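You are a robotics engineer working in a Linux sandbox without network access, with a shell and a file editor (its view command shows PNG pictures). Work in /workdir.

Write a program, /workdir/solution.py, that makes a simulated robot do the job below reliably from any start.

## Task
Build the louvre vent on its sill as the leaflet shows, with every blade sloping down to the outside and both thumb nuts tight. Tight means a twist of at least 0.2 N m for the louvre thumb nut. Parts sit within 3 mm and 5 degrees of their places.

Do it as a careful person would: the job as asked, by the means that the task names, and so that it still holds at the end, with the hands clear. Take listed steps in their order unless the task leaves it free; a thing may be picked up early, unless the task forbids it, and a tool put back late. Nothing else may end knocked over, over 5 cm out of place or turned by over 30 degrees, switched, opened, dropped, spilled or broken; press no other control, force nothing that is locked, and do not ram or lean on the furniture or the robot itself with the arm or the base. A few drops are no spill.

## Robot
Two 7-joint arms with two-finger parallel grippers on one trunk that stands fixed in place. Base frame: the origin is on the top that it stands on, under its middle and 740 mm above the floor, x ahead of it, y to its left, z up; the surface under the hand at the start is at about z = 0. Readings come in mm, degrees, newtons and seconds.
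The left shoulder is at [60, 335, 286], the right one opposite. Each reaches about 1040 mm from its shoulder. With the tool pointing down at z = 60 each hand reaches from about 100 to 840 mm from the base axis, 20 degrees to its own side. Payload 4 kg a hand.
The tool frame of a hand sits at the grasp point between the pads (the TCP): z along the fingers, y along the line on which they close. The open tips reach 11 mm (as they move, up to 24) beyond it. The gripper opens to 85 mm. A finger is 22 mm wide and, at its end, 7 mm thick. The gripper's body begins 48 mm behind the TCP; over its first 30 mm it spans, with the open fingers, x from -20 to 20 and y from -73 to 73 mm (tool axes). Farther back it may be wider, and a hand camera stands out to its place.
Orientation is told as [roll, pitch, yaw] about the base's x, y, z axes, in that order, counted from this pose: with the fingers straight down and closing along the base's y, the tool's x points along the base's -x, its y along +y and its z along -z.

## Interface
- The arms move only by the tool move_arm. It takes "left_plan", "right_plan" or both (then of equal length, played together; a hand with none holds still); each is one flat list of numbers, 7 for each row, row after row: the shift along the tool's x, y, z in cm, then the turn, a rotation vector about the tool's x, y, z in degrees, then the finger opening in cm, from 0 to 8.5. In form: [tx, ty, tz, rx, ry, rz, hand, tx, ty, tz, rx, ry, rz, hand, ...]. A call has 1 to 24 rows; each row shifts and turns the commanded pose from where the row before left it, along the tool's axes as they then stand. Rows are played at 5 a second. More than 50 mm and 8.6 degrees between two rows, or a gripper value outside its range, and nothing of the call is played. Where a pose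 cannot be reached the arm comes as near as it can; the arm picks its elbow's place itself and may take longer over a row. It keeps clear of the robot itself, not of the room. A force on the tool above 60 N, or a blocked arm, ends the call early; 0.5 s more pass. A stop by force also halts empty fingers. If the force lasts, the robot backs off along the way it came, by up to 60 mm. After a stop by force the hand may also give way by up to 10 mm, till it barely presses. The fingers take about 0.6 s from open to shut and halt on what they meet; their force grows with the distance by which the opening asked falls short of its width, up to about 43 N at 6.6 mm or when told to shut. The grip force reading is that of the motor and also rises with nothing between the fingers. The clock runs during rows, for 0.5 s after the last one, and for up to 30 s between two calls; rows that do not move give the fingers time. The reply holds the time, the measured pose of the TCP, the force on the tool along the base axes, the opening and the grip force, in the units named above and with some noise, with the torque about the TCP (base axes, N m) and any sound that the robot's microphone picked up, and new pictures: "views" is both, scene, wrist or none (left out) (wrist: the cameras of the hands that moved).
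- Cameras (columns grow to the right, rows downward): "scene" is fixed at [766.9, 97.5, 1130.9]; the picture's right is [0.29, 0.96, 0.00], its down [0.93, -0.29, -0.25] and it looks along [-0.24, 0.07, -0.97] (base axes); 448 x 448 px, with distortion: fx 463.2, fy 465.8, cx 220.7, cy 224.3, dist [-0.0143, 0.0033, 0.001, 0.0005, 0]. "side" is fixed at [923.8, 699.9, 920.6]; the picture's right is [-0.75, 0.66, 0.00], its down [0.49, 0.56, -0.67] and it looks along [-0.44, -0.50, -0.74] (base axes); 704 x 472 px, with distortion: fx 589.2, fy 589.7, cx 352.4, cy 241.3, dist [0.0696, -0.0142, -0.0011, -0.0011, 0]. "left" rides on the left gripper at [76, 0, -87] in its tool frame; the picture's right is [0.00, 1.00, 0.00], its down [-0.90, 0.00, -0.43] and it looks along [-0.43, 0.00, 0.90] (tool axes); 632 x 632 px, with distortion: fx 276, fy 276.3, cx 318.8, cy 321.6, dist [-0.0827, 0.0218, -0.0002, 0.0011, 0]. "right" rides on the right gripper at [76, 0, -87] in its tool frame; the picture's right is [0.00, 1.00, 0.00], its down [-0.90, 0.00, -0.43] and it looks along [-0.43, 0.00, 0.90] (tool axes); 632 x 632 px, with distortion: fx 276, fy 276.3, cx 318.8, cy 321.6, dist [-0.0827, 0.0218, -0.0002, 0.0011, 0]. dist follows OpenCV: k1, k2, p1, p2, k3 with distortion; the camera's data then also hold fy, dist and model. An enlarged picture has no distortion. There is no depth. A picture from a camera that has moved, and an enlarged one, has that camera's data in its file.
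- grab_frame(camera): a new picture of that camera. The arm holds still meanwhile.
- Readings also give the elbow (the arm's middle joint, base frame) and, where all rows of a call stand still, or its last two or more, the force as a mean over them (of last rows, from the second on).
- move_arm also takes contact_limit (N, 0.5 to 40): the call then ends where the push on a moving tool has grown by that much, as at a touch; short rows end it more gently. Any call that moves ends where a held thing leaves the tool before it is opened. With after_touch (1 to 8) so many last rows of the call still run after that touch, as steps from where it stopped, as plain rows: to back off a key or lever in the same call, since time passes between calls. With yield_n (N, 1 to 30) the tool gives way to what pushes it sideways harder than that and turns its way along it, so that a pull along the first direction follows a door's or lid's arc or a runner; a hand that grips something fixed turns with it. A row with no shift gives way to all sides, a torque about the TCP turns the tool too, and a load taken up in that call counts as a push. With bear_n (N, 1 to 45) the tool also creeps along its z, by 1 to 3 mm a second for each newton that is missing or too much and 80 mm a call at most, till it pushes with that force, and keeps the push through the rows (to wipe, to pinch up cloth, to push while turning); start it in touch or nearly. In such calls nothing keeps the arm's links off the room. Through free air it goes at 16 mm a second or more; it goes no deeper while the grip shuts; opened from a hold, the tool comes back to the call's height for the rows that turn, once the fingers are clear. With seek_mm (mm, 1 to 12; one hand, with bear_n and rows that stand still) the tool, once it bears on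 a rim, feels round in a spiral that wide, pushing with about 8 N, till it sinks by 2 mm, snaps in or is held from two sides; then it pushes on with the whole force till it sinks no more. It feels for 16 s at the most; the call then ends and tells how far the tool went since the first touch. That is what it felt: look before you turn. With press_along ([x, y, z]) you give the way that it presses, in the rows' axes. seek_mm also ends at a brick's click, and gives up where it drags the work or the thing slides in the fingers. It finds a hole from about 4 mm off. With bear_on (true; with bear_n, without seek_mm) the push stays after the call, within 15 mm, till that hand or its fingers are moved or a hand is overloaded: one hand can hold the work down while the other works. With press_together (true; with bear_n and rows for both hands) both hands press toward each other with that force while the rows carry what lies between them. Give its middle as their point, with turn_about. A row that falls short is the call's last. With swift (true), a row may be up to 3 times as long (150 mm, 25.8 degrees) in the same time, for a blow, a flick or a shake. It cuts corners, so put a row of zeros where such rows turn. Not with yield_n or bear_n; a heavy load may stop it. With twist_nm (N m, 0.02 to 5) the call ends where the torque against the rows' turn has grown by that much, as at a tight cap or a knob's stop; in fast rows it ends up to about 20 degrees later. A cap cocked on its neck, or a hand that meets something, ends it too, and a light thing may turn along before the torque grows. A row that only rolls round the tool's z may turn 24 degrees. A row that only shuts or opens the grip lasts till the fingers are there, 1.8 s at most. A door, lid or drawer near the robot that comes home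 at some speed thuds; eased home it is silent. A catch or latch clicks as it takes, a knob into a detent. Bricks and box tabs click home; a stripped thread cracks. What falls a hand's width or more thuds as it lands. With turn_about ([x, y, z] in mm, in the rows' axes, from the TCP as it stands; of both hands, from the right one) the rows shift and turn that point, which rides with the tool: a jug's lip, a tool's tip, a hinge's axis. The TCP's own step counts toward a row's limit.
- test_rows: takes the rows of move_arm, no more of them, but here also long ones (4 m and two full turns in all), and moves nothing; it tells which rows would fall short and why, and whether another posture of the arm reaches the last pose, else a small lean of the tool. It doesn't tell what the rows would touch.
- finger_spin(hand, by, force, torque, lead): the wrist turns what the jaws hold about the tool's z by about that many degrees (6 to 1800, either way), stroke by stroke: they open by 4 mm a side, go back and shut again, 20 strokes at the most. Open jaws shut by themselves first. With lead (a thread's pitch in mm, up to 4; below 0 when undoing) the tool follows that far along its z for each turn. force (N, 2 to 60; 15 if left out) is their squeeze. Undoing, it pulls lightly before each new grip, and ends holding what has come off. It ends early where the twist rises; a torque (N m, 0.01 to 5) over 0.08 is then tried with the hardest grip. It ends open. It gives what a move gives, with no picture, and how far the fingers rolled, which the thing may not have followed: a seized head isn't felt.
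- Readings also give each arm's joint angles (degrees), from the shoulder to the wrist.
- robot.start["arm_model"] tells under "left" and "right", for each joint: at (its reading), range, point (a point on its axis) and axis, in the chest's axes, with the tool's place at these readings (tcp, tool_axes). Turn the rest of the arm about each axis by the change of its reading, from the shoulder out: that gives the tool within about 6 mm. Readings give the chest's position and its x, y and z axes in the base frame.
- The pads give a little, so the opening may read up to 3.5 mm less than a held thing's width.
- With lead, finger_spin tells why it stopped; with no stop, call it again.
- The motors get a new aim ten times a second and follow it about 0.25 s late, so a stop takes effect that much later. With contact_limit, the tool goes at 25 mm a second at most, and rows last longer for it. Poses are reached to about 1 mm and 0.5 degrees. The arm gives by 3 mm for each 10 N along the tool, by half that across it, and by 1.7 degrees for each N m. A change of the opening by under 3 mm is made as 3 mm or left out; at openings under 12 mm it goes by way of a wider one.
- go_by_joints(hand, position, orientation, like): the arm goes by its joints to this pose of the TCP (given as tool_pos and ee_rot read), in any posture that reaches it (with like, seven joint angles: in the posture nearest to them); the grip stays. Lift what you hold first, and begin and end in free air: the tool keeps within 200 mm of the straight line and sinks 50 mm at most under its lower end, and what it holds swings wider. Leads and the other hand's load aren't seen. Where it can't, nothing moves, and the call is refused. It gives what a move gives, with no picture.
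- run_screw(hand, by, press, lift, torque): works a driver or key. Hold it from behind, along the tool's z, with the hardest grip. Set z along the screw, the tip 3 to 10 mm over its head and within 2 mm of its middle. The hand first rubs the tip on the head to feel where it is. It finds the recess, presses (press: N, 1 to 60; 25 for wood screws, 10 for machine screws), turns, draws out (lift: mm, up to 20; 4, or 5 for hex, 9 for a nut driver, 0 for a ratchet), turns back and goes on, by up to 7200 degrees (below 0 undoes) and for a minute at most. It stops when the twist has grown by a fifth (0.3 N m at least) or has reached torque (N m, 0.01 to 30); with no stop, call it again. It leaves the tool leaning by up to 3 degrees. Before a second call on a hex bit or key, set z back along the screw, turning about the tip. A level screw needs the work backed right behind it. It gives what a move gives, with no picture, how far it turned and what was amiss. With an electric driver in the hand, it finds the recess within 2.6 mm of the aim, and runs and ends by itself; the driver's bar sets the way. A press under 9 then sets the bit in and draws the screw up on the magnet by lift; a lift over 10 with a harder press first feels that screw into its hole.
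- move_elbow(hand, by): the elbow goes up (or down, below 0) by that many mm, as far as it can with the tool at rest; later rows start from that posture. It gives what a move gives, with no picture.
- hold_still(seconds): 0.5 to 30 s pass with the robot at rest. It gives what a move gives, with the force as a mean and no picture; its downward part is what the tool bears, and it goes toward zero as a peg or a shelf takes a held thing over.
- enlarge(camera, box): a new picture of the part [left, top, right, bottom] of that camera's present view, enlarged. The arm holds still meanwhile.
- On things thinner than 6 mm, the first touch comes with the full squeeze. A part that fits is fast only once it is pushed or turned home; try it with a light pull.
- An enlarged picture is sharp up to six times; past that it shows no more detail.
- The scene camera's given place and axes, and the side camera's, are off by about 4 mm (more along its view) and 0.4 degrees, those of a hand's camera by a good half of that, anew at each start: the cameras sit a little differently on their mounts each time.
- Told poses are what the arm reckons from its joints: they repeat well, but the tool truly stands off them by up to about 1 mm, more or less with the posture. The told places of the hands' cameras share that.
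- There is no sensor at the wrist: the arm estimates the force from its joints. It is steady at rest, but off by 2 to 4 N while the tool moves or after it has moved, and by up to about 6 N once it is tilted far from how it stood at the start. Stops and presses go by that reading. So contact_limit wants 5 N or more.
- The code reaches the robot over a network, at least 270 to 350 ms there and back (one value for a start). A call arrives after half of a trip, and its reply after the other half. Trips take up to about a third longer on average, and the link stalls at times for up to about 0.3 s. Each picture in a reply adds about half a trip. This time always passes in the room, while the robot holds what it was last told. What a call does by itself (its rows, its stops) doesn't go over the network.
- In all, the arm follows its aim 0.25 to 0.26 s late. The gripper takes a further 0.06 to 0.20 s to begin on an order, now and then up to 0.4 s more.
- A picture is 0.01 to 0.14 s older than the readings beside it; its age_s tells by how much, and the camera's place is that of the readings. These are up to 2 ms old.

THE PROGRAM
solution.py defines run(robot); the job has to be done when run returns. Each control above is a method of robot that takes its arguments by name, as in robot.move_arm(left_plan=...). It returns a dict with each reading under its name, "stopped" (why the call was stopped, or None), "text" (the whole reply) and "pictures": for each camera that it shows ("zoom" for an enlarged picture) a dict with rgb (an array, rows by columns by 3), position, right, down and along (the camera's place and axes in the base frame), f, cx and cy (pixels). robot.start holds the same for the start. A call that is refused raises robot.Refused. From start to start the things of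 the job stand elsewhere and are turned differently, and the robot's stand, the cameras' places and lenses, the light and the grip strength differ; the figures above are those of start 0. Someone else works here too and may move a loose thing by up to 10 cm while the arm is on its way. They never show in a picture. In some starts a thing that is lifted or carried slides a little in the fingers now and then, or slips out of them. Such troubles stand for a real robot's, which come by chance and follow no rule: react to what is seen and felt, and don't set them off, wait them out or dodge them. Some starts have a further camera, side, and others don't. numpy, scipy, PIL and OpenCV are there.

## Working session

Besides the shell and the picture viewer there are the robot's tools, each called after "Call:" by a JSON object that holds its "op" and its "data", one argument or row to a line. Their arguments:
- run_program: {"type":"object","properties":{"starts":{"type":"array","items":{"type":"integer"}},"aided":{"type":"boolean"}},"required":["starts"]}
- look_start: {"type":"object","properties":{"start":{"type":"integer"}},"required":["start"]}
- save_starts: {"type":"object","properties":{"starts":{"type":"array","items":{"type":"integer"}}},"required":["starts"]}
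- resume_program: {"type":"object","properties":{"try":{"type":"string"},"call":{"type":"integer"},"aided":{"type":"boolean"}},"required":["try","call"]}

Start 0 reads:
time_s: 0.0
left_tool_pos: [417.5, 191.8, 324.2]
left_ee_rot: [0.0, 0.0, 0.0]
left_ft_force: [0.0, 0.0, 0.0]
left_moment: [0.0, 0.0, 0.0]
left_finger_gap: 85.2
left_grip_force: 0.1
left_joint angles: [0.6, 12.0, -25.4, 91.1, 5.2, 78.0, 153.4]
left_elbow: [145.0, 335.1, 698.2]
right_tool_pos: [368.7, -75.3, 357.4]
right_ee_rot: [0.0, 0.0, 0.0]
right_ft_force: [0.0, 0.0, 0.0]
right_moment: [0.0, 0.0, 0.0]
right_finger_gap: 85.2
right_grip_force: 0.0
right_joint angles: [27.7, 12.7, -15.1, 83.2, 3.3, 84.5, 137.3]
right_elbow: [143.0, -292.8, 697.0]
chest position: [-0.2, 0.1, 285.7]
chest axes: [[1.0, 0.0, 0.0], [0.0, 1.0, 0.0], [0.0, 0.0, 1.0]]
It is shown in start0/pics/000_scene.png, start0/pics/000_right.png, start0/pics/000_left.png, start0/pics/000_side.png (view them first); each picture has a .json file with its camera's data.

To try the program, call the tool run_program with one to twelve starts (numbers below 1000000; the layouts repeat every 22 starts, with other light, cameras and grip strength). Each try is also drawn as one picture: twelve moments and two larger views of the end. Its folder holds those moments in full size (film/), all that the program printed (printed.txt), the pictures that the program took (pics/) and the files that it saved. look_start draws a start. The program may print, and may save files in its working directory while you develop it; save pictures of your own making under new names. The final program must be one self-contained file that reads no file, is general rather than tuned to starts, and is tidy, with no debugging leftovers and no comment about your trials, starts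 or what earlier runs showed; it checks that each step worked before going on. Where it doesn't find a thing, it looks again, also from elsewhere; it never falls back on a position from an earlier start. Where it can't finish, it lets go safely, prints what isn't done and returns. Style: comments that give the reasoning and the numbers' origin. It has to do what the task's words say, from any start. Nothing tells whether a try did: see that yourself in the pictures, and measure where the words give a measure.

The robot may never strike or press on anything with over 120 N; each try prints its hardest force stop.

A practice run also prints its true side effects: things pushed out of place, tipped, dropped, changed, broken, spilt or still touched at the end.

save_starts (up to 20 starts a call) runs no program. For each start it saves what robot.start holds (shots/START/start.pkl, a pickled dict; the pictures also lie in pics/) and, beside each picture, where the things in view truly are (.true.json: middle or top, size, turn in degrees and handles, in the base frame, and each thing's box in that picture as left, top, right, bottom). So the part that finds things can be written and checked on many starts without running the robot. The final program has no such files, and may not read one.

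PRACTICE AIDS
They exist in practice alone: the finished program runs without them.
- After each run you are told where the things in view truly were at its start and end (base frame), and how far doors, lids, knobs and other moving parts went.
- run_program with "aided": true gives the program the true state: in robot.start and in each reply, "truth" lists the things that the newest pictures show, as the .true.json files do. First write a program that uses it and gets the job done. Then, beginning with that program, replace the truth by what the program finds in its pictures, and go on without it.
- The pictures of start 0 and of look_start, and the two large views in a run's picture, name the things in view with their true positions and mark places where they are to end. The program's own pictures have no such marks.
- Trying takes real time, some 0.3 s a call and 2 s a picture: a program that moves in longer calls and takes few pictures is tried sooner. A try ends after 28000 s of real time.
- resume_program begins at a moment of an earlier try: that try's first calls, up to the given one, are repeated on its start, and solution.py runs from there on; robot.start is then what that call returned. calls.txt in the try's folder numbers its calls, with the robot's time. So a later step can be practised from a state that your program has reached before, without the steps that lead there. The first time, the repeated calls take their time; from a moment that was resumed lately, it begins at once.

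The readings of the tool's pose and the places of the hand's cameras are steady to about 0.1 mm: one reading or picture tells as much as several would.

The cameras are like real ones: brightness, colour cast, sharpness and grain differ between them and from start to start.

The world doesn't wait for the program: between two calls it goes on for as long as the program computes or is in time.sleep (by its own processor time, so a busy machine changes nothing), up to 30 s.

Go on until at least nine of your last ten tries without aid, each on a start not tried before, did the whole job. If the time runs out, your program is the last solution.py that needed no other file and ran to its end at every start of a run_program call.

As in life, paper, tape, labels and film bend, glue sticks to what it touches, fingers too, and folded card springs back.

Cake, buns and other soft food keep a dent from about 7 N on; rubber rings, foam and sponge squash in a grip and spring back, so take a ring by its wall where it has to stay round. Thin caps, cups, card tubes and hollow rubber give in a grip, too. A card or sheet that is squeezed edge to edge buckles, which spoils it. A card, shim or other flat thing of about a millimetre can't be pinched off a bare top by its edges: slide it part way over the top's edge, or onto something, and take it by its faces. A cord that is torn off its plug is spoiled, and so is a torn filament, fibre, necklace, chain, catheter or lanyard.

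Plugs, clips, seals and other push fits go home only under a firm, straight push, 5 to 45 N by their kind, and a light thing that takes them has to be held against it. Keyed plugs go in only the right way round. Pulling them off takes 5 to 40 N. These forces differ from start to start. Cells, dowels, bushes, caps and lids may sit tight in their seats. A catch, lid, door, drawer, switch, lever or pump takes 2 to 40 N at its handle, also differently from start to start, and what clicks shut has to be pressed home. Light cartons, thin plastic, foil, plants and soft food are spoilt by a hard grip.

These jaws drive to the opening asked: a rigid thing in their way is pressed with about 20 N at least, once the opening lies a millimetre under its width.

```bash
cd /workdir; ls -laR . | head -60; cat start0/pics/*.json; nproc; free -g
```

```text
.:
total 16
drwxr-xr-x  4 agent agent 4096 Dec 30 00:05 .
drwxr-xr-x 22 root  root  4096 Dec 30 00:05 ..
drwxr-xr-x  2 agent agent 4096 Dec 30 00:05 pics
drwxr-xr-x  3 agent agent 4096 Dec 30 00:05 start0

./pics:
total 8
drwxr-xr-x 2 agent agent 4096 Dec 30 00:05 .
drwxr-xr-x 4 agent agent 4096 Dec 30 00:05 ..

./start0:
total 12
drwxr-xr-x 3 agent agent 4096 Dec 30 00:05 .
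drwxr-xr-x 4 agent agent 4096 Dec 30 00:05 ..
drwxr-xr-x 2 agent agent 4096 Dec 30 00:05 pics

./start0/pics:
total 1892
drwxr-xr-x 2 agent agent   4096 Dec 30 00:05 .
drwxr-xr-x 3 agent agent   4096 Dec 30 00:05 ..
-rw-r--r-- 1 agent agent    269 Jan  1  1970 000_left.json
-rw-r--r-- 1 agent agent 596867 Jan  1  1970 000_left.png
-rw-r--r-- 1 agent agent    273 Jan  1  1970 000_right.json
-rw-r--r-- 1 agent agent 517572 Jan  1  1970 000_right.png
-rw-r--r-- 1 agent agent    270 Jan  1  1970 000_scene.json
-rw-r--r-- 1 agent agent 309106 Jan  1  1970 000_scene.png
-rw-r--r-- 1 agent agent    274 Jan  1  1970 000_side.json
-rw-r--r-- 1 agent agent 482415 Jan  1  1970 000_side.png
{"position": [342.2, 190.7, 410.9], "right": [0.0012, 1.0, -0.001], "down": [0.902, -0.0006, 0.4319], "along": [0.4319, -0.0014, -0.902], "f": 276.0, "cx": 318.8, "cy": 321.6, "fy": 276.3, "dist": [-0.0827, 0.0218, -0.0002, 0.0011, 0], "model": "radial", "age_s": 0.09}{"position": [293.0, -76.0, 444.2], "right": [0.0018, 1.0, -0.0011], "down": [0.9021, -0.0013, 0.4316], "along": [0.4316, -0.0018, -0.9021], "f": 276.0, "cx": 318.8, "cy": 321.6, "fy": 276.3, "dist": [-0.0827, 0.0218, -0.0002, 0.0011, 0], "model": "radial", "age_s": 0.088}{"position": [766.9, 97.5, 1130.9], "right": [0.295, 0.9555, 0.0], "down": [0.9257, -0.2858, -0.2479], "along": [-0.2368, 0.0731, -0.9688], "f": 463.2, "cx": 220.7, "cy": 224.3, "fy": 465.8, "dist": [-0.0143, 0.0033, 0.001, 0.0005, 0], "model": "radial", "age_s": 0.099}{"position": [923.8, 699.9, 920.6], "right": [-0.7488, 0.6628, 0.0], "down": [0.4932, 0.5572, -0.668], "along": [-0.4428, -0.5002, -0.7441], "f": 589.2, "cx": 352.4, "cy": 241.3, "fy": 589.7, "dist": [0.0696, -0.0142, -0.0011, -0.0011, 0], "model": "radial", "age_s": 0.086}2
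               total        used        free      shared  buff/cache   available
Mem:               3           0           3           0           0           3
Swap:              0           0           0
```

View /workdir/start0/pics/000_scene.png

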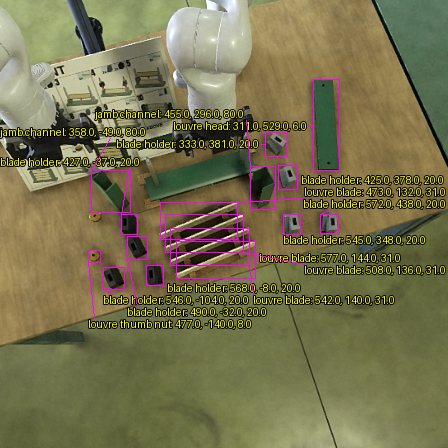

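View /workdir/start0/pics/000_side.png

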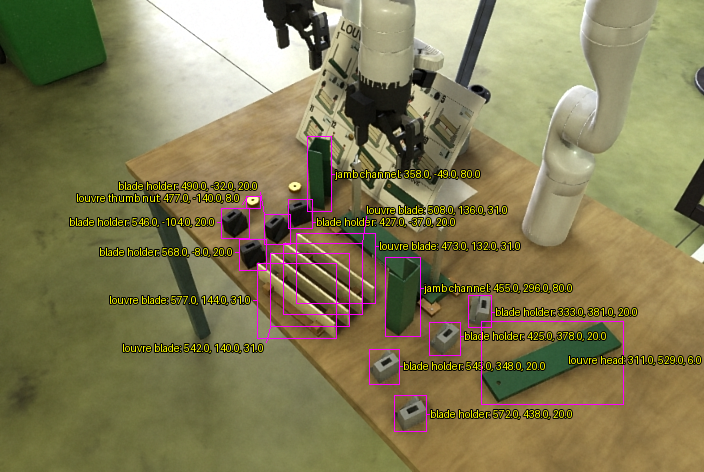

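View /workdir/start0/pics/000_left.png

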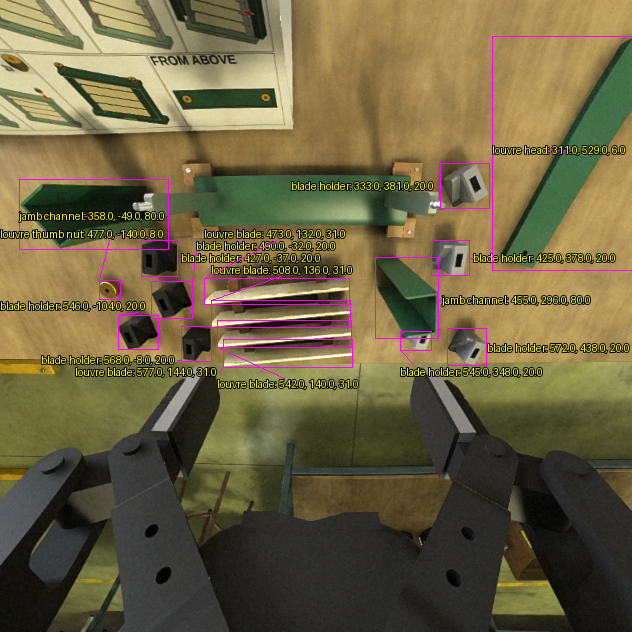

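View /workdir/start0/pics/000_right.png

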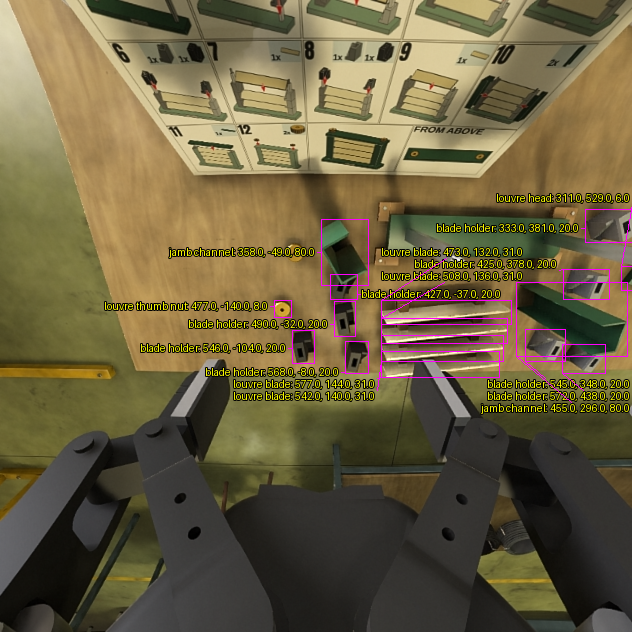

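Call:
{"op": "save_starts", "data": {
  "starts": [0,1,2,3,4,5,6,7,8,9,10,11,12,13,14,15,16,17,18,19]
}}

```text
shots/0: start.pkl, pics/000_scene.true.json, pics/000_right.true.json, pics/000_left.true.json, pics/000_side.true.json
shots/1: start.pkl, pics/000_scene.true.json, pics/000_right.true.json, pics/000_left.true.json, pics/000_side.true.json
shots/2: start.pkl, pics/000_scene.true.json, pics/000_right.true.json, pics/000_left.true.json, pics/000_side.true.json
shots/3: start.pkl, pics/000_scene.true.json, pics/000_right.true.json, pics/000_left.true.json, pics/000_side.true.json
shots/4: start.pkl, pics/000_scene.true.json, pics/000_right.true.json, pics/000_left.true.json, pics/000_side.true.json
shots/5: start.pkl, pics/000_scene.true.json, pics/000_right.true.json, pics/000_left.true.json, pics/000_side.true.json
shots/6: start.pkl, pics/000_scene.true.json, pics/000_right.true.json, pics/000_left.true.json, pics/000_side.true.json
shots/7: start.pkl, pics/000_scene.true.json, pics/000_right.true.json, pics/000_left.true.json, pics/000_side.true.json
shots/8: start.pkl, pics/000_scene.true.json, pics/000_right.true.json, pics/000_left.true.json, pics/000_side.true.json
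shots/9: start.pkl, pics/000_scene.true.json, pics/000_right.true.json, pics/000_left.true.json, pics/000_side.true.json
shots/10: start.pkl, pics/000_scene.true.json, pics/000_right.true.json, pics/000_left.true.json, pics/000_side.true.json
shots/11: start.pkl, pics/000_scene.true.json, pics/000_right.true.json, pics/000_left.true.json, pics/000_side.true.json
shots/12: start.pkl, pics/000_scene.true.json, pics/000_right.true.json, pics/000_left.true.json, pics/000_side.true.json
shots/13: start.pkl, pics/000_scene.true.json, pics/000_right.true.json, pics/000_left.true.json, pics/000_side.true.json
shots/14: start.pkl, pics/000_scene.true.json, pics/000_right.true.json, pics/000_left.true.json, pics/000_side.true.json
shots/15: start.pkl, pics/000_scene.true.json, pics/000_right.true.json, pics/000_left.true.json, pics/000_side.true.json
shots/16: start.pkl, pics/000_scene.true.json, pics/000_right.true.json, pics/000_left.true.json, pics/000_side.true.json
shots/17: start.pkl, pics/000_scene.true.json, pics/000_right.true.json, pics/000_left.true.json, pics/000_side.true.json
shots/18: start.pkl, pics/000_scene.true.json, pics/000_right.true.json, pics/000_left.true.json, pics/000_side.true.json
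shots/19: start.pkl, pics/000_scene.true.json, pics/000_right.true.json, pics/000_left.true.json, pics/000_side.true.json
```

Call:
{"op": "save_starts", "data": {
  "starts": [20,21,22,23]
}}

```text
shots/20: start.pkl, pics/000_scene.true.json, pics/000_right.true.json, pics/000_left.true.json, pics/000_side.true.json
shots/21: start.pkl, pics/000_scene.true.json, pics/000_right.true.json, pics/000_left.true.json, pics/000_side.true.json
shots/22: start.pkl, pics/000_scene.true.json, pics/000_right.true.json, pics/000_left.true.json, pics/000_side.true.json
shots/23: start.pkl, pics/000_scene.true.json, pics/000_right.true.json, pics/000_left.true.json, pics/000_side.true.json
```

```bash
cd /workdir; ls shots/0 shots/0/pics; cat shots/0/pics/000_scene.true.json; echo; cat shots/0/pics/000_left.true.json | head -c 6000; python3 -c "
import pickle
s=pickle.load(open('shots/0/start.pkl','rb'))
for k,v in s.items():
    if k!='pictures': print(k, ':', v)
print({k:list(v.keys()) for k,v in s['pictures'].items()})
"; python3 -V; python3 -c "import cv2,scipy,numpy;print(cv2.__version__,scipy.__version__,numpy.__version__)"; pip list 2>/dev/null
```

```text
shots/0:
pics
start.pkl

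shots/0/pics:
000_left.json
000_left.png
000_left.true.json
000_right.json
000_right.png
000_right.true.json
000_scene.json
000_scene.png
000_scene.true.json
000_side.json
000_side.png
000_side.true.json
{"time_s": 0.0, "things": [{"name": "blade holder", "centre": [568.0, -8.0, 20.0], "size": [31.0, 40.0, 40.0], "yaw": 81.0, "tilt": 0, "foot_top_z": [0.0, 40.0], "box": [146, 265, 163, 285]}, {"name": "blade holder", "centre": [545.0, 348.0, 20.0], "size": [31.0, 40.0, 40.0], "yaw": 82.0, "tilt": 0, "foot_top_z": [0.0, 40.0], "box": [283, 214, 300, 234]}, {"name": "louvre blade", "centre": [577.0, 144.0, 31.0], "size": [202.0, 4.0, 45.0], "yaw": 96.0, "tilt": 0, "foot_top_z": [8.0, 53.0], "box": [176, 241, 255, 278]}, {"name": "blade holder", "centre": [546.0, -104.0, 20.0], "size": [31.0, 40.0, 40.0], "yaw": 98.0, "tilt": 0, "foot_top_z": [0.0, 40.0], "box": [103, 267, 124, 289]}, {"name": "blade holder", "centre": [572.0, 438.0, 20.0], "size": [31.0, 40.0, 40.0], "yaw": 75.0, "tilt": 0, "foot_top_z": [0.0, 40.0], "box": [320, 214, 338, 233]}, {"name": "louvre blade", "centre": [542.0, 140.0, 31.0], "size": [202.0, 4.0, 45.0], "yaw": 96.0, "tilt": 0, "foot_top_z": [8.0, 53.0], "box": [170, 228, 249, 265]}, {"name": "blade holder", "centre": [427.0, -37.0, 20.0], "size": [31.0, 40.0, 40.0], "yaw": 76.0, "tilt": 0, "foot_top_z": [0.0, 40.0], "box": [121, 214, 137, 234]}, {"name": "blade holder", "centre": [333.0, 381.0, 20.0], "size": [31.0, 40.0, 40.0], "yaw": 125.0, "tilt": 0, "foot_top_z": [0.0, 40.0], "box": [265, 132, 287, 156]}, {"name": "louvre blade", "centre": [508.0, 136.0, 31.0], "size": [202.0, 4.0, 45.0], "yaw": 96.0, "tilt": 0, "foot_top_z": [8.0, 53.0], "box": [165, 214, 243, 252]}, {"name": "blade holder", "centre": [490.0, -32.0, 20.0], "size": [31.0, 40.0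, 40.0], "yaw": 101.0, "tilt": 0, "foot_top_z": [0.0, 40.0], "box": [127, 236, 147, 259]}, {"name": "blade holder", "centre": [425.0, 378.0, 20.0], "size": [31.0, 40.0, 40.0], "yaw": 92.0, "tilt": 0, "foot_top_z": [0.0, 40.0], "box": [278, 165, 297, 189]}, {"name": "louvre blade", "centre": [473.0, 132.0, 31.0], "size": [202.0, 4.0, 45.0], "yaw": 96.0, "tilt": 0, "foot_top_z": [8.0, 53.0], "box": [160, 202, 237, 239]}, {"name": "louvre head", "centre": [311.0, 529.0, 6.0], "size": [257.0, 52.0, 12.0], "yaw": 163.0, "tilt": 0, "foot_top_z": [0.0, 12.0], "box": [313, 79, 339, 170]}, {"name": "jamb channel", "centre": [358.0, -49.0, 80.0], "size": [32.0, 45.0, 160.0], "yaw": 120.0, "tilt": 0, "foot_top_z": [0.0, 160.0], "box": [91, 170, 130, 212]}, {"name": "jamb channel", "centre": [455.0, 296.0, 80.0], "size": [32.0, 45.0, 160.0], "yaw": -81.0, "tilt": 0, "foot_top_z": [0.0, 160.0], "box": [250, 166, 275, 209]}, {"name": "louvre thumb nut", "centre": [477.0, -140.0, 8.0], "size": [27.0, 27.0, 16.0], "yaw": 72.0, "tilt": 0, "foot_top_z": [0.0, 16.0], "box": [88, 250, 100, 262]}]}
{"time_s": 0.0, "things": [{"name": "blade holder", "centre": [568.0, -8.0, 20.0], "size": [31.0, 40.0, 40.0], "yaw": 81.0, "tilt": 0, "foot_top_z": [0.0, 40.0], "box": [181, 326, 211, 361]}, {"name": "blade holder", "centre": [545.0, 348.0, 20.0], "size": [31.0, 40.0, 40.0], "yaw": 82.0, "tilt": 0, "foot_top_z": [0.0, 40.0], "box": [400, 331, 431, 350]}, {"name": "louvre blade", "centre": [577.0, 144.0, 31.0], "size": [202.0, 4.0, 45.0], "yaw": 96.0, "tilt": 0, "foot_top_z": [8.0, 53.0], "box": [223, 339, 352, 367]}, {"name": "blade holder", "centre": [546.0, -104.0, 20.0], "size": [31.0, 40.0, 40.0], "yaw": 98.0, "tilt": 0, "foot_top_z": [0.0, 40.0], "box": [118, 315, 158, 349]}, {"name": "blade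 holder", "centre": [572.0, 438.0, 20.0], "size": [31.0, 40.0, 40.0], "yaw": 75.0, "tilt": 0, "foot_top_z": [0.0, 40.0], "box": [447, 328, 486, 365]}, {"name": "louvre blade", "centre": [542.0, 140.0, 31.0], "size": [202.0, 4.0, 45.0], "yaw": 96.0, "tilt": 0, "foot_top_z": [8.0, 53.0], "box": [217, 320, 351, 347]}, {"name": "blade holder", "centre": [427.0, -37.0, 20.0], "size": [31.0, 40.0, 40.0], "yaw": 76.0, "tilt": 0, "foot_top_z": [0.0, 40.0], "box": [141, 240, 177, 276]}, {"name": "blade holder", "centre": [333.0, 381.0, 20.0], "size": [31.0, 40.0, 40.0], "yaw": 125.0, "tilt": 0, "foot_top_z": [0.0, 40.0], "box": [440, 163, 489, 208]}, {"name": "louvre blade", "centre": [508.0, 136.0, 31.0], "size": [202.0, 4.0, 45.0], "yaw": 96.0, "tilt": 0, "foot_top_z": [8.0, 53.0], "box": [211, 300, 350, 327]}, {"name": "blade holder", "centre": [490.0, -32.0, 20.0], "size": [31.0, 40.0, 40.0], "yaw": 101.0, "tilt": 0, "foot_top_z": [0.0, 40.0], "box": [151, 281, 192, 318]}, {"name": "blade holder", "centre": [425.0, 378.0, 20.0], "size": [31.0, 40.0, 40.0], "yaw": 92.0, "tilt": 0, "foot_top_z": [0.0, 40.0], "box": [431, 240, 469, 275]}, {"name": "louvre blade", "centre": [473.0, 132.0, 31.0], "size": [202.0, 4.0, 45.0], "yaw": 96.0, "tilt": 0, "foot_top_z": [8.0, 53.0], "box": [204, 278, 349, 304]}, {"name": "louvre head", "centre": [311.0, 529.0, 6.0], "size": [257.0, 52.0, 12.0], "yaw": 163.0, "tilt": 0, "foot_top_z": [0.0, 12.0], "box": [492, 36, 649, 270]}, {"name": "jamb channel", "centre": [358.0, -49.0, 80.0], "size": [32.0, 45.0, 160.0], "yaw": 120.0, "tilt": 0, "foot_top_z": [0.0, 160.0], "box": [19, 179, 168, 249]}, {"name": "jamb channel", "centre": [455.0, 296.0, 80.0], "size": [32.0, 45.0, 160.0], "yaw": -81.0, "tilt": 0, "foot_top_z": [0.0, 160.0], "box": [375, 257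, 438, 338]}, {"name": "louvre thumb nut", "centre": [477.0, -140.0, 8.0], "size": [27.0, 27.0, 16.0], "yaw": 72.0, "tilt": 0, "foot_top_z": [0.0, 16.0], "box": [99, 280, 120, 299]}]}stopped : None
text : time_s: 0.0
left_tool_pos: [417.5, 191.8, 324.2]
left_ee_rot: [0.0, 0.0, 0.0]
left_ft_force: [0.0, 0.0, 0.0]
left_moment: [0.0, 0.0, 0.0]
left_finger_gap: 85.2
left_grip_force: 0.1
left_joint angles: [0.6, 12.0, -25.4, 91.1, 5.2, 78.0, 153.4]
left_elbow: [145.0, 335.1, 698.2]
right_tool_pos: [368.7, -75.3, 357.4]
right_ee_rot: [0.0, 0.0, 0.0]
right_ft_force: [0.0, 0.0, 0.0]
right_moment: [0.0, 0.0, 0.0]
right_finger_gap: 85.2
right_grip_force: 0.0
right_joint angles: [27.7, 12.7, -15.1, 83.2, 3.3, 84.5, 137.3]
right_elbow: [143.0, -292.8, 697.0]
chest position: [-0.2, 0.1, 285.7]
chest axes: [[1.0, 0.0, 0.0], [0.0, 1.0, 0.0], [0.0, 0.0, 1.0]]
time_s : 0.0
left_tool_pos : [417.5, 191.8, 324.2]
left_ee_rot : [0.0, 0.0, 0.0]
left_ft_force : [0.0, 0.0, 0.0]
left_moment : [0.0, 0.0, 0.0]
left_finger_gap : 85.2
left_grip_force : 0.1
left_joint angles : [0.6, 12.0, -25.4, 91.1, 5.2, 78.0, 153.4]
left_elbow : [145.0, 335.1, 698.2]
right_tool_pos : [368.7, -75.3, 357.4]
right_ee_rot : [0.0, 0.0, 0.0]
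right_ft_force : [0.0, 0.0, 0.0]
right_moment : [0.0, 0.0, 0.0]
right_finger_gap : 85.2
right_grip_force : 0.0
right_joint angles : [27.7, 12.7, -15.1, 83.2, 3.3, 84.5, 137.3]
right_elbow : [143.0, -292.8, 697.0]
chest position : [-0.2, 0.1, 285.7]
chest axes : [[1.0, 0.0, 0.0], [0.0, 1.0, 0.0], [0.0, 0.0, 1.0]]
arm_model : {'left': {'at': [0.57, 12.01, -25.36, 91.09, 5.24, 78.03, 153.44], 'range': [[-175.0, 175.0], [-126.0, 126.0], [-175.0, 175.0], [2.0, 145.0], [-175.0, 175.0], [-117.0, 117.0], [-175.0, 175.0]], 'point': [[60.0, 330.0, -128.3], [60.1, 335.4, 0.0], [103.9, 341.3, 205.8], [145.0, 335.1, 412.1], [324.7, 238.3, 369.7], [417.4, 191.9, 347.8], [417.4, 191.7, 180.3]], 'axis': [[0.0, 0.0, -1.0], [0.01, 1.0, 0.0], [0.2082, -0.0021, 0.9781], [0.4279, 0.8994, -0.0892], [0.8754, -0.437, -0.2066], [0.4467, 0.8947, 0.0003], [0.0008, -0.0001, -1.0]], 'slides': [False, False, False, False, False, False, False], 'tcp': [417.5, 191.7, 38.3], 'tool_axes': [[-1.0, -0.0005, -0.0008], [-0.0005, 1.0, -0.0001], [0.0008, -0.0001, -1.0]]}, 'right': {'at': [27.66, 12.72, -15.1, 83.19, 3.3, 84.51, 137.27], 'range': [[-175.0, 175.0], [-126.0, 126.0], [-175.0, 175.0], [2.0, 145.0], [-175.0, 175.0], [-117.0, 117.0], [-175.0, 175.0]], 'point': [[60.0, -330.0, -128.3], [62.5, -334.8, 0.0], [106.5, -318.9, 205.3], [143.2, -292.7, 410.8], [291.4, -147.3, 391.3], [368.7, -75.6, 381.2], [368.6, -75.4, 213.8]], 'axis': [[0.0, 0.0, 1.0], [-0.4642, 0.8857, 0.0], [-0.195, -0.1022, -0.9755], [-0.6732, 0.7372, 0.0574], [-0.7314, -0.6753, 0.0954], [-0.6784, 0.7347, 0.0], [-0.0003, -0.0002, 1.0]], 'slides': [False, False, False, False, False, False, False], 'tcp': [368.7, -75.4, 71.7], 'tool_axes': [[-1.0, 0.0003, -0.0003], [0.0003, 1.0, 0.0002], [0.0003, 0.0002, -1.0]]}}
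{'scene': ['position', 'right', 'down', 'along', 'f', 'cx', 'cy', 'fy', 'dist', 'model', 'age_s', 'rgb'], 'right': ['position', 'right', 'down', 'along', 'f', 'cx', 'cy', 'fy', 'dist', 'model', 'age_s', 'rgb'], 'left': ['position', 'right', 'down', 'along', 'f', 'cx', 'cy', 'fy', 'dist', 'model', 'age_s', 'rgb'], 'side': ['position', 'right', 'down', 'along', 'f', 'cx', 'cy', 'fy', 'dist', 'model', 'age_s', 'rgb']}
Python 3.13.15
4.12.0 1.16.1 2.3.5
```

```bash
cd /workdir; mkdir -p v; cat > mont.py <<'EOF'
import sys, cv2, numpy as np
def mont(paths, cols, out, size=None, labels=None):
    ims=[cv2.imread(p) if isinstance(p,str) else p for p in paths]
    if size: ims=[cv2.resize(i,(size,int(size*i.shape[0]/i.shape[1])),interpolation=cv2.INTER_AREA if i.shape[1]>size else cv2.INTER_CUBIC) for i in ims]
    h=max(i.shape[0] for i in ims); w=max(i.shape[1] for i in ims)
    rows=(len(ims)+cols-1)//cols
    M=np.zeros((rows*h,cols*w,3),np.uint8)
    for k,i in enumerate(ims):
        r,c=divmod(k,cols); M[r*h:r*h+i.shape[0],c*w:c*w+i.shape[1]]=i
        if labels: cv2.putText(M,str(labels[k]),(c*w+4,r*h+16),0,0.55,(0,255,255),2)
    cv2.imwrite(out,M)
if __name__=='__main__':
    out=sys.argv[1]; cols=int(sys.argv[2]); size=int(sys.argv[3]); p=sys.argv[4:]
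    mont(p,cols,out,size or None,[x.split('/')[-1][:-4] for x in p])
EOF
python3 -c "
from mont import *
mont([f'shots/{i}/pics/000_scene.png' for i in range(12)],4,'v/sc0.png',labels=list(range(12)))
mont([f'shots/{i}/pics/000_scene.png' for i in range(12,24)],4,'v/sc1.png',labels=list(range(12,24)))
"
python3 - <<'EOF'
import json,glob,pickle
for i in range(24):
    T={}
    for f in glob.glob(f'/workdir/shots/{i}/pics/*.true.json'):
        for t in json.load(open(f))['things']:
            T[(t['name'],tuple(t['centre']))]=t
    s=pickle.load(open(f'/workdir/shots/{i}/start.pkl','rb'))
    print('START',i,s['left_tool_pos'],s['right_tool_pos'],s['left_ee_rot'],list(s['pictures']), s['chest position'])
    for k in sorted(T):
        t=T[k]; print('   ',t['name'],t['centre'],t['size'],t['yaw'],t['tilt'], {a:b for a,b in t.items() if a not in('name','centre','size','yaw','tilt','box','foot_top_z')}) if i<4 else None
    print('   names',sorted(set((k[0],tuple(T[k]['size'])) for k in T)), len(T))
EOF
```

```text
START 0 [417.5, 191.8, 324.2] [368.7, -75.3, 357.4] [0.0, 0.0, 0.0] ['scene', 'right', 'left', 'side'] [-0.2, 0.1, 285.7]
    blade holder [333.0, 381.0, 20.0] [31.0, 40.0, 40.0] 125.0 0 {}
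    blade holder [425.0, 378.0, 20.0] [31.0, 40.0, 40.0] 92.0 0 {}
    blade holder [427.0, -37.0, 20.0] [31.0, 40.0, 40.0] 76.0 0 {}
    blade holder [490.0, -32.0, 20.0] [31.0, 40.0, 40.0] 101.0 0 {}
    blade holder [545.0, 348.0, 20.0] [31.0, 40.0, 40.0] 82.0 0 {}
    blade holder [546.0, -104.0, 20.0] [31.0, 40.0, 40.0] 98.0 0 {}
    blade holder [568.0, -8.0, 20.0] [31.0, 40.0, 40.0] 81.0 0 {}
    blade holder [572.0, 438.0, 20.0] [31.0, 40.0, 40.0] 75.0 0 {}
    jamb channel [358.0, -49.0, 80.0] [32.0, 45.0, 160.0] 120.0 0 {}
    jamb channel [455.0, 296.0, 80.0] [32.0, 45.0, 160.0] -81.0 0 {}
    louvre blade [473.0, 132.0, 31.0] [202.0, 4.0, 45.0] 96.0 0 {}
    louvre blade [508.0, 136.0, 31.0] [202.0, 4.0, 45.0] 96.0 0 {}
    louvre blade [542.0, 140.0, 31.0] [202.0, 4.0, 45.0] 96.0 0 {}
    louvre blade [577.0, 144.0, 31.0] [202.0, 4.0, 45.0] 96.0 0 {}
    louvre head [311.0, 529.0, 6.0] [257.0, 52.0, 12.0] 163.0 0 {}
    louvre thumb nut [477.0, -140.0, 8.0] [27.0, 27.0, 16.0] 72.0 0 {}
   names [('blade holder', (31.0, 40.0, 40.0)), ('jamb channel', (32.0, 45.0, 160.0)), ('louvre blade', (202.0, 4.0, 45.0)), ('louvre head', (257.0, 52.0, 12.0)), ('louvre thumb nut', (27.0, 27.0, 16.0))] 16
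START 1 [542.8, 26.8, 294.0] [417.0, -348.8, 308.4] [0.0, 0.0, 0.0] ['scene', 'right', 'left', 'side'] [0.0, 0.0, 285.8]
    blade holder [218.0, 53.0, 20.0] [31.0, 40.0, 40.0] 148.0 0 {}
    blade holder [253.0, 140.0, 20.0] [31.0, 40.0, 40.0] 146.0 0 {}
    blade holder [271.0, 207.0, 20.0] [31.0, 40.0, 40.0] 136.0 0 {}
    blade holder [353.0, 153.0, 20.0] [31.0, 40.0, 40.0] 165.0 0 {}
    blade holder [524.0, -241.0, 20.0] [31.0, 40.0, 40.0] 141.0 0 {}
    blade holder [574.0, -108.0, 20.0] [31.0, 40.0, 40.0] 99.0 0 {}
    blade holder [592.0, -289.0, 20.0] [31.0, 40.0, 40.0] 128.0 0 {}
    blade holder [673.0, -238.0, 20.0] [31.0, 40.0, 40.0] 133.0 0 {}
    jamb channel [141.0, -53.0, 80.0] [32.0, 45.0, 160.0] -75.0 0 {}
    jamb channel [464.0, -302.0, 80.0] [32.0, 45.0, 160.0] 102.0 0 {}
    louvre blade [401.0, -71.0, 31.0] [202.0, 4.0, 45.0] 135.0 0 {}
    louvre blade [426.0, -46.0, 31.0] [202.0, 4.0, 45.0] 135.0 0 {}
    louvre blade [450.0, -21.0, 31.0] [202.0, 4.0, 45.0] 135.0 0 {}
    louvre blade [475.0, 4.0, 31.0] [202.0, 4.0, 45.0] 135.0 0 {}
    louvre head [172.0, 211.0, 6.0] [257.0, 52.0, 12.0] -131.0 0 {}
    louvre thumb nut [745.0, -304.0, 8.0] [27.0, 27.0, 16.0] 142.0 0 {}
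   names [('blade holder', (31.0, 40.0, 40.0)), ('jamb channel', (32.0, 45.0, 160.0)), ('louvre blade', (202.0, 4.0, 45.0)), ('louvre head', (257.0, 52.0, 12.0)), ('louvre thumb nut', (27.0, 27.0, 16.0))] 16
START 2 [540.7, 51.4, 320.3] [499.1, -359.9, 271.5] [0.0, 0.0, 0.0] ['scene', 'right', 'left', 'side'] [-0.0, -0.1, 285.7]
    blade holder [209.0, 125.0, 20.0] [31.0, 40.0, 40.0] 106.0 0 {}
    blade holder [244.0, 223.0, 20.0] [31.0, 40.0, 40.0] 134.0 0 {}
    blade holder [255.0, 78.0, 20.0] [31.0, 40.0, 40.0] 151.0 0 {}
    blade holder [322.0, 145.0, 20.0] [31.0, 40.0, 40.0] 141.0 0 {}
    blade holder [581.0, -147.0, 20.0] [31.0, 40.0, 40.0] 119.0 0 {}
    blade holder [593.0, -63.0, 20.0] [31.0, 40.0, 40.0] 161.0 0 {}
    blade holder [594.0, -267.0, 20.0] [31.0, 40.0, 40.0] 135.0 0 {}
    blade holder [664.0, -210.0, 20.0] [31.0, 40.0, 40.0] 153.0 0 {}
    jamb channel [114.0, -2.0, 80.0] [32.0, 45.0, 160.0] -74.0 0 {}
    jamb channel [489.0, -257.0, 80.0] [32.0, 45.0, 160.0] 126.0 0 {}
    louvre blade [381.0, -54.0, 31.0] [202.0, 4.0, 45.0] 137.0 0 {}
    louvre blade [405.0, -28.0, 31.0] [202.0, 4.0, 45.0] 137.0 0 {}
    louvre blade [429.0, -3.0, 31.0] [202.0, 4.0, 45.0] 137.0 0 {}
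    louvre blade [452.0, 23.0, 31.0] [202.0, 4.0, 45.0] 137.0 0 {}
    louvre head [123.0, 212.0, 6.0] [257.0, 52.0, 12.0] -141.0 0 {}
    louvre thumb nut [696.0, -289.0, 8.0] [27.0, 27.0, 16.0] 131.0 0 {}
   names [('blade holder', (31.0, 40.0, 40.0)), ('jamb channel', (32.0, 45.0, 160.0)), ('louvre blade', (202.0, 4.0, 45.0)), ('louvre head', (257.0, 52.0, 12.0)), ('louvre thumb nut', (27.0, 27.0, 16.0))] 16
START 3 [459.8, -3.6, 361.1] [457.3, -429.0, 345.5] [-0.1, 0.0, 0.0] ['scene', 'right', 'left', 'side'] [-0.1, -0.0, 285.8]
    blade holder [172.0, 124.0, 20.0] [31.0, 40.0, 40.0] 129.0 0 {}
    blade holder [293.0, 113.0, 20.0] [31.0, 40.0, 40.0] 138.0 0 {}
    blade holder [335.0, 36.0, 20.0] [31.0, 40.0, 40.0] 159.0 0 {}
    blade holder [363.0, 151.0, 20.0] [31.0, 40.0, 40.0] 117.0 0 {}
    blade holder [531.0, -217.0, 20.0] [31.0, 40.0, 40.0] 136.0 0 {}
    blade holder [596.0, -156.0, 20.0] [31.0, 40.0, 40.0] 135.0 0 {}
    blade holder [611.0, -224.0, 20.0] [31.0, 40.0, 40.0] 135.0 0 {}
    blade holder [650.0, -267.0, 20.0] [31.0, 40.0, 40.0] 140.0 0 {}
    jamb channel [219.0, 22.0, 80.0] [32.0, 45.0, 160.0] -48.0 0 {}
    jamb channel [578.0, -308.0, 80.0] [32.0, 45.0, 160.0] 125.0 0 {}
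    louvre blade [425.0, -66.0, 31.0] [202.0, 4.0, 45.0] 117.0 0 {}
    louvre blade [456.0, -50.0, 31.0] [202.0, 4.0, 45.0] 117.0 0 {}
    louvre blade [488.0, -34.0, 31.0] [202.0, 4.0, 45.0] 117.0 0 {}
    louvre blade [519.0, -18.0, 31.0] [202.0, 4.0, 45.0] 117.0 0 {}
    louvre head [154.0, 225.0, 6.0] [257.0, 52.0, 12.0] -130.0 0 {}
    louvre thumb nut [644.0, -385.0, 8.0] [27.0, 27.0, 16.0] 147.0 0 {}
   names [('blade holder', (31.0, 40.0, 40.0)), ('jamb channel', (32.0, 45.0, 160.0)), ('louvre blade', (202.0, 4.0, 45.0)), ('louvre head', (257.0, 52.0, 12.0)), ('louvre thumb nut', (27.0, 27.0, 16.0))] 16
START 4 [453.2, 79.6, 293.7] [360.5, -285.3, 353.2] [-0.2, 0.1, 0.2] ['scene', 'right', 'left', 'side'] [-0.2, -0.0, 285.8]
   names [('blade holder', (31.0, 40.0, 40.0)), ('jamb channel', (32.0, 45.0, 160.0)), ('louvre blade', (202.0, 4.0, 45.0)), ('louvre head', (257.0, 52.0, 12.0)), ('louvre thumb nut', (27.0, 27.0, 16.0))] 16
START 5 [459.6, 26.5, 359.9] [375.3, -264.7, 335.2] [-0.1, 0.0, 0.0] ['scene', 'right', 'left', 'side'] [0.1, -0.0, 285.9]
   names [('blade holder', (31.0, 40.0, 40.0)), ('jamb channel', (32.0, 45.0, 160.0)), ('louvre blade', (202.0, 4.0, 45.0)), ('louvre head', (257.0, 52.0, 12.0)), ('louvre thumb nut', (27.0, 27.0, 16.0))] 16
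START 6 [458.7, 33.6, 360.9] [512.0, -446.0, 263.2] [0.0, 0.0, 0.0] ['scene', 'right', 'left', 'side'] [0.0, 0.0, 285.8]
   names [('blade holder', (31.0, 40.0, 40.0)), ('jamb channel', (32.0, 45.0, 160.0)), ('louvre blade', (202.0, 4.0, 45.0)), ('louvre head', (257.0, 52.0, 12.0)), ('louvre thumb nut', (27.0, 27.0, 16.0))] 16
START 7 [458.6, 34.1, 361.6] [432.7, -454.1, 340.2] [-0.1, 0.0, 0.0] ['scene', 'right', 'left', 'side'] [-0.1, 0.1, 285.8]
   names [('blade holder', (31.0, 40.0, 40.0)), ('jamb channel', (32.0, 45.0, 160.0)), ('louvre blade', (202.0, 4.0, 45.0)), ('louvre head', (257.0, 52.0, 12.0)), ('louvre thumb nut', (27.0, 27.0, 16.0))] 16
START 8 [459.6, 18.7, 360.9] [438.9, -320.5, 272.8] [0.0, 0.0, 0.0] ['scene', 'right', 'left', 'side'] [0.1, 0.0, 285.7]
   names [('blade holder', (31.0, 40.0, 40.0)), ('jamb channel', (32.0, 45.0, 160.0)), ('louvre blade', (202.0, 4.0, 45.0)), ('louvre head', (257.0, 52.0, 12.0)), ('louvre thumb nut', (27.0, 27.0, 16.0))] 16
START 9 [452.0, 81.7, 328.2] [419.1, -345.8, 289.6] [0.0, 0.0, -0.1] ['scene', 'right', 'left', 'side'] [-0.0, -0.2, 285.6]
   names [('blade holder', (31.0, 40.0, 40.0)), ('jamb channel', (32.0, 45.0, 160.0)), ('louvre blade', (202.0, 4.0, 45.0)), ('louvre head', (257.0, 52.0, 12.0)), ('louvre thumb nut', (27.0, 27.0, 16.0))] 16
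START 10 [453.3, 79.3, 313.2] [456.8, -294.0, 322.8] [0.0, -0.1, 0.0] ['scene', 'right', 'left', 'side'] [-0.1, 0.0, 285.8]
   names [('blade holder', (31.0, 40.0, 40.0)), ('jamb channel', (32.0, 45.0, 160.0)), ('louvre blade', (202.0, 4.0, 45.0)), ('louvre head', (257.0, 52.0, 12.0)), ('louvre thumb nut', (27.0, 27.0, 16.0))] 16
START 11 [520.6, 388.7, 326.9] [372.7, -52.1, 337.4] [0.0, 0.1, -0.2] ['scene', 'right', 'left', 'side'] [0.1, 0.0, 285.9]
   names [('blade holder', (31.0, 40.0, 40.0)), ('jamb channel', (32.0, 45.0, 160.0)), ('louvre blade', (202.0, 4.0, 45.0)), ('louvre head', (257.0, 52.0, 12.0)), ('louvre thumb nut', (27.0, 27.0, 16.0))] 16
START 12 [474.8, 264.4, 269.7] [439.0, -137.8, 339.8] [0.0, 0.0, 0.0] ['scene', 'right', 'left', 'side'] [0.1, 0.1, 285.9]
   names [('blade holder', (31.0, 40.0, 40.0)), ('jamb channel', (32.0, 45.0, 160.0)), ('louvre blade', (202.0, 4.0, 45.0)), ('louvre head', (257.0, 52.0, 12.0)), ('louvre thumb nut', (27.0, 27.0, 16.0))] 16
START 13 [458.5, 38.9, 361.1] [455.3, -430.9, 259.1] [0.0, 0.1, 0.0] ['scene', 'right', 'left', 'side'] [0.1, -0.1, 285.6]
   names [('blade holder', (31.0, 40.0, 40.0)), ('jamb channel', (32.0, 45.0, 160.0)), ('louvre blade', (202.0, 4.0, 45.0)), ('louvre head', (257.0, 52.0, 12.0)), ('louvre thumb nut', (27.0, 27.0, 16.0))] 16
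START 14 [449.8, 96.0, 294.3] [433.7, -327.7, 309.8] [0.0, 0.0, 0.0] ['scene', 'right', 'left', 'side'] [-0.0, -0.1, 285.7]
   names [('blade holder', (31.0, 40.0, 40.0)), ('jamb channel', (32.0, 45.0, 160.0)), ('louvre blade', (202.0, 4.0, 45.0)), ('louvre head', (257.0, 52.0, 12.0)), ('louvre thumb nut', (27.0, 27.0, 16.0))] 16
START 15 [543.3, 12.2, 286.0] [442.8, -444.1, 340.6] [-0.1, 0.0, 0.1] ['scene', 'right', 'left', 'side'] [-0.1, -0.0, 285.9]
   names [('blade holder', (31.0, 40.0, 40.0)), ('jamb channel', (32.0, 45.0, 160.0)), ('louvre blade', (202.0, 4.0, 45.0)), ('louvre head', (257.0, 52.0, 12.0)), ('louvre thumb nut', (27.0, 27.0, 16.0))] 16
START 16 [541.3, 49.5, 341.6] [349.1, -298.8, 345.2] [0.0, 0.0, 0.0] ['scene', 'right', 'left', 'side'] [0.2, -0.0, 285.6]
   names [('blade holder', (31.0, 40.0, 40.0)), ('jamb channel', (32.0, 45.0, 160.0)), ('louvre blade', (202.0, 4.0, 45.0)), ('louvre head', (257.0, 52.0, 12.0)), ('louvre thumb nut', (27.0, 27.0, 16.0))] 16
START 17 [541.2, 51.4, 348.4] [361.3, -284.6, 358.2] [0.1, 0.0, -0.1] ['scene', 'right', 'left', 'side'] [-0.2, -0.0, 285.8]
   names [('blade holder', (31.0, 40.0, 40.0)), ('jamb channel', (32.0, 45.0, 160.0)), ('louvre blade', (202.0, 4.0, 45.0)), ('louvre head', (257.0, 52.0, 12.0)), ('louvre thumb nut', (27.0, 27.0, 16.0))] 16
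START 18 [369.4, 70.4, 347.1] [363.9, -281.1, 353.1] [0.0, 0.0, 0.0] ['scene', 'right', 'left', 'side'] [-0.2, -0.1, 285.6]
   names [('blade holder', (31.0, 40.0, 40.0)), ('jamb channel', (32.0, 45.0, 160.0)), ('louvre blade', (202.0, 4.0, 45.0)), ('louvre head', (257.0, 52.0, 12.0)), ('louvre thumb nut', (27.0, 27.0, 16.0))] 16
START 19 [457.7, 42.7, 265.4] [489.3, -346.8, 277.0] [0.0, 0.0, 0.0] ['scene', 'right', 'left', 'side'] [-0.0, 0.0, 285.6]
   names [('blade holder', (31.0, 40.0, 40.0)), ('jamb channel', (32.0, 45.0, 160.0)), ('louvre blade', (202.0, 4.0, 45.0)), ('louvre head', (257.0, 52.0, 12.0)), ('louvre thumb nut', (27.0, 27.0, 16.0))] 16
START 20 [454.9, 65.5, 252.2] [505.2, -460.6, 308.8] [0.0, 0.1, 0.0] ['scene', 'right', 'left', 'side'] [0.0, -0.0, 285.7]
   names [('blade holder', (31.0, 40.0, 40.0)), ('jamb channel', (32.0, 45.0, 160.0)), ('louvre blade', (202.0, 4.0, 45.0)), ('louvre head', (257.0, 52.0, 12.0)), ('louvre thumb nut', (27.0, 27.0, 16.0))] 16
START 21 [452.1, 81.1, 313.2] [437.0, -323.9, 285.7] [0.1, 0.1, 0.0] ['scene', 'right', 'left', 'side'] [-0.0, 0.0, 285.8]
   names [('blade holder', (31.0, 40.0, 40.0)), ('jamb channel', (32.0, 45.0, 160.0)), ('louvre blade', (202.0, 4.0, 45.0)), ('louvre head', (257.0, 52.0, 12.0)), ('louvre thumb nut', (27.0, 27.0, 16.0))] 16
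START 22 [444.5, 312.4, 294.8] [449.6, -96.7, 309.9] [0.0, 0.0, 0.2] ['scene', 'right', 'left', 'side'] [0.1, 0.2, 285.8]
   names [('blade holder', (31.0, 40.0, 40.0)), ('jamb channel', (32.0, 45.0, 160.0)), ('louvre blade', (202.0, 4.0, 45.0)), ('louvre head', (257.0, 52.0, 12.0)), ('louvre thumb nut', (27.0, 27.0, 16.0))] 16
START 23 [537.9, 76.0, 296.2] [558.2, -447.5, 252.5] [0.0, 0.0, 0.0] ['scene', 'right', 'left', 'side'] [-0.0, -0.1, 285.5]
   names [('blade holder', (31.0, 40.0, 40.0)), ('jamb channel', (32.0, 45.0, 160.0)), ('louvre blade', (202.0, 4.0, 45.0)), ('louvre head', (257.0, 52.0, 12.0)), ('louvre thumb nut', (27.0, 27.0, 16.0))] 16
```

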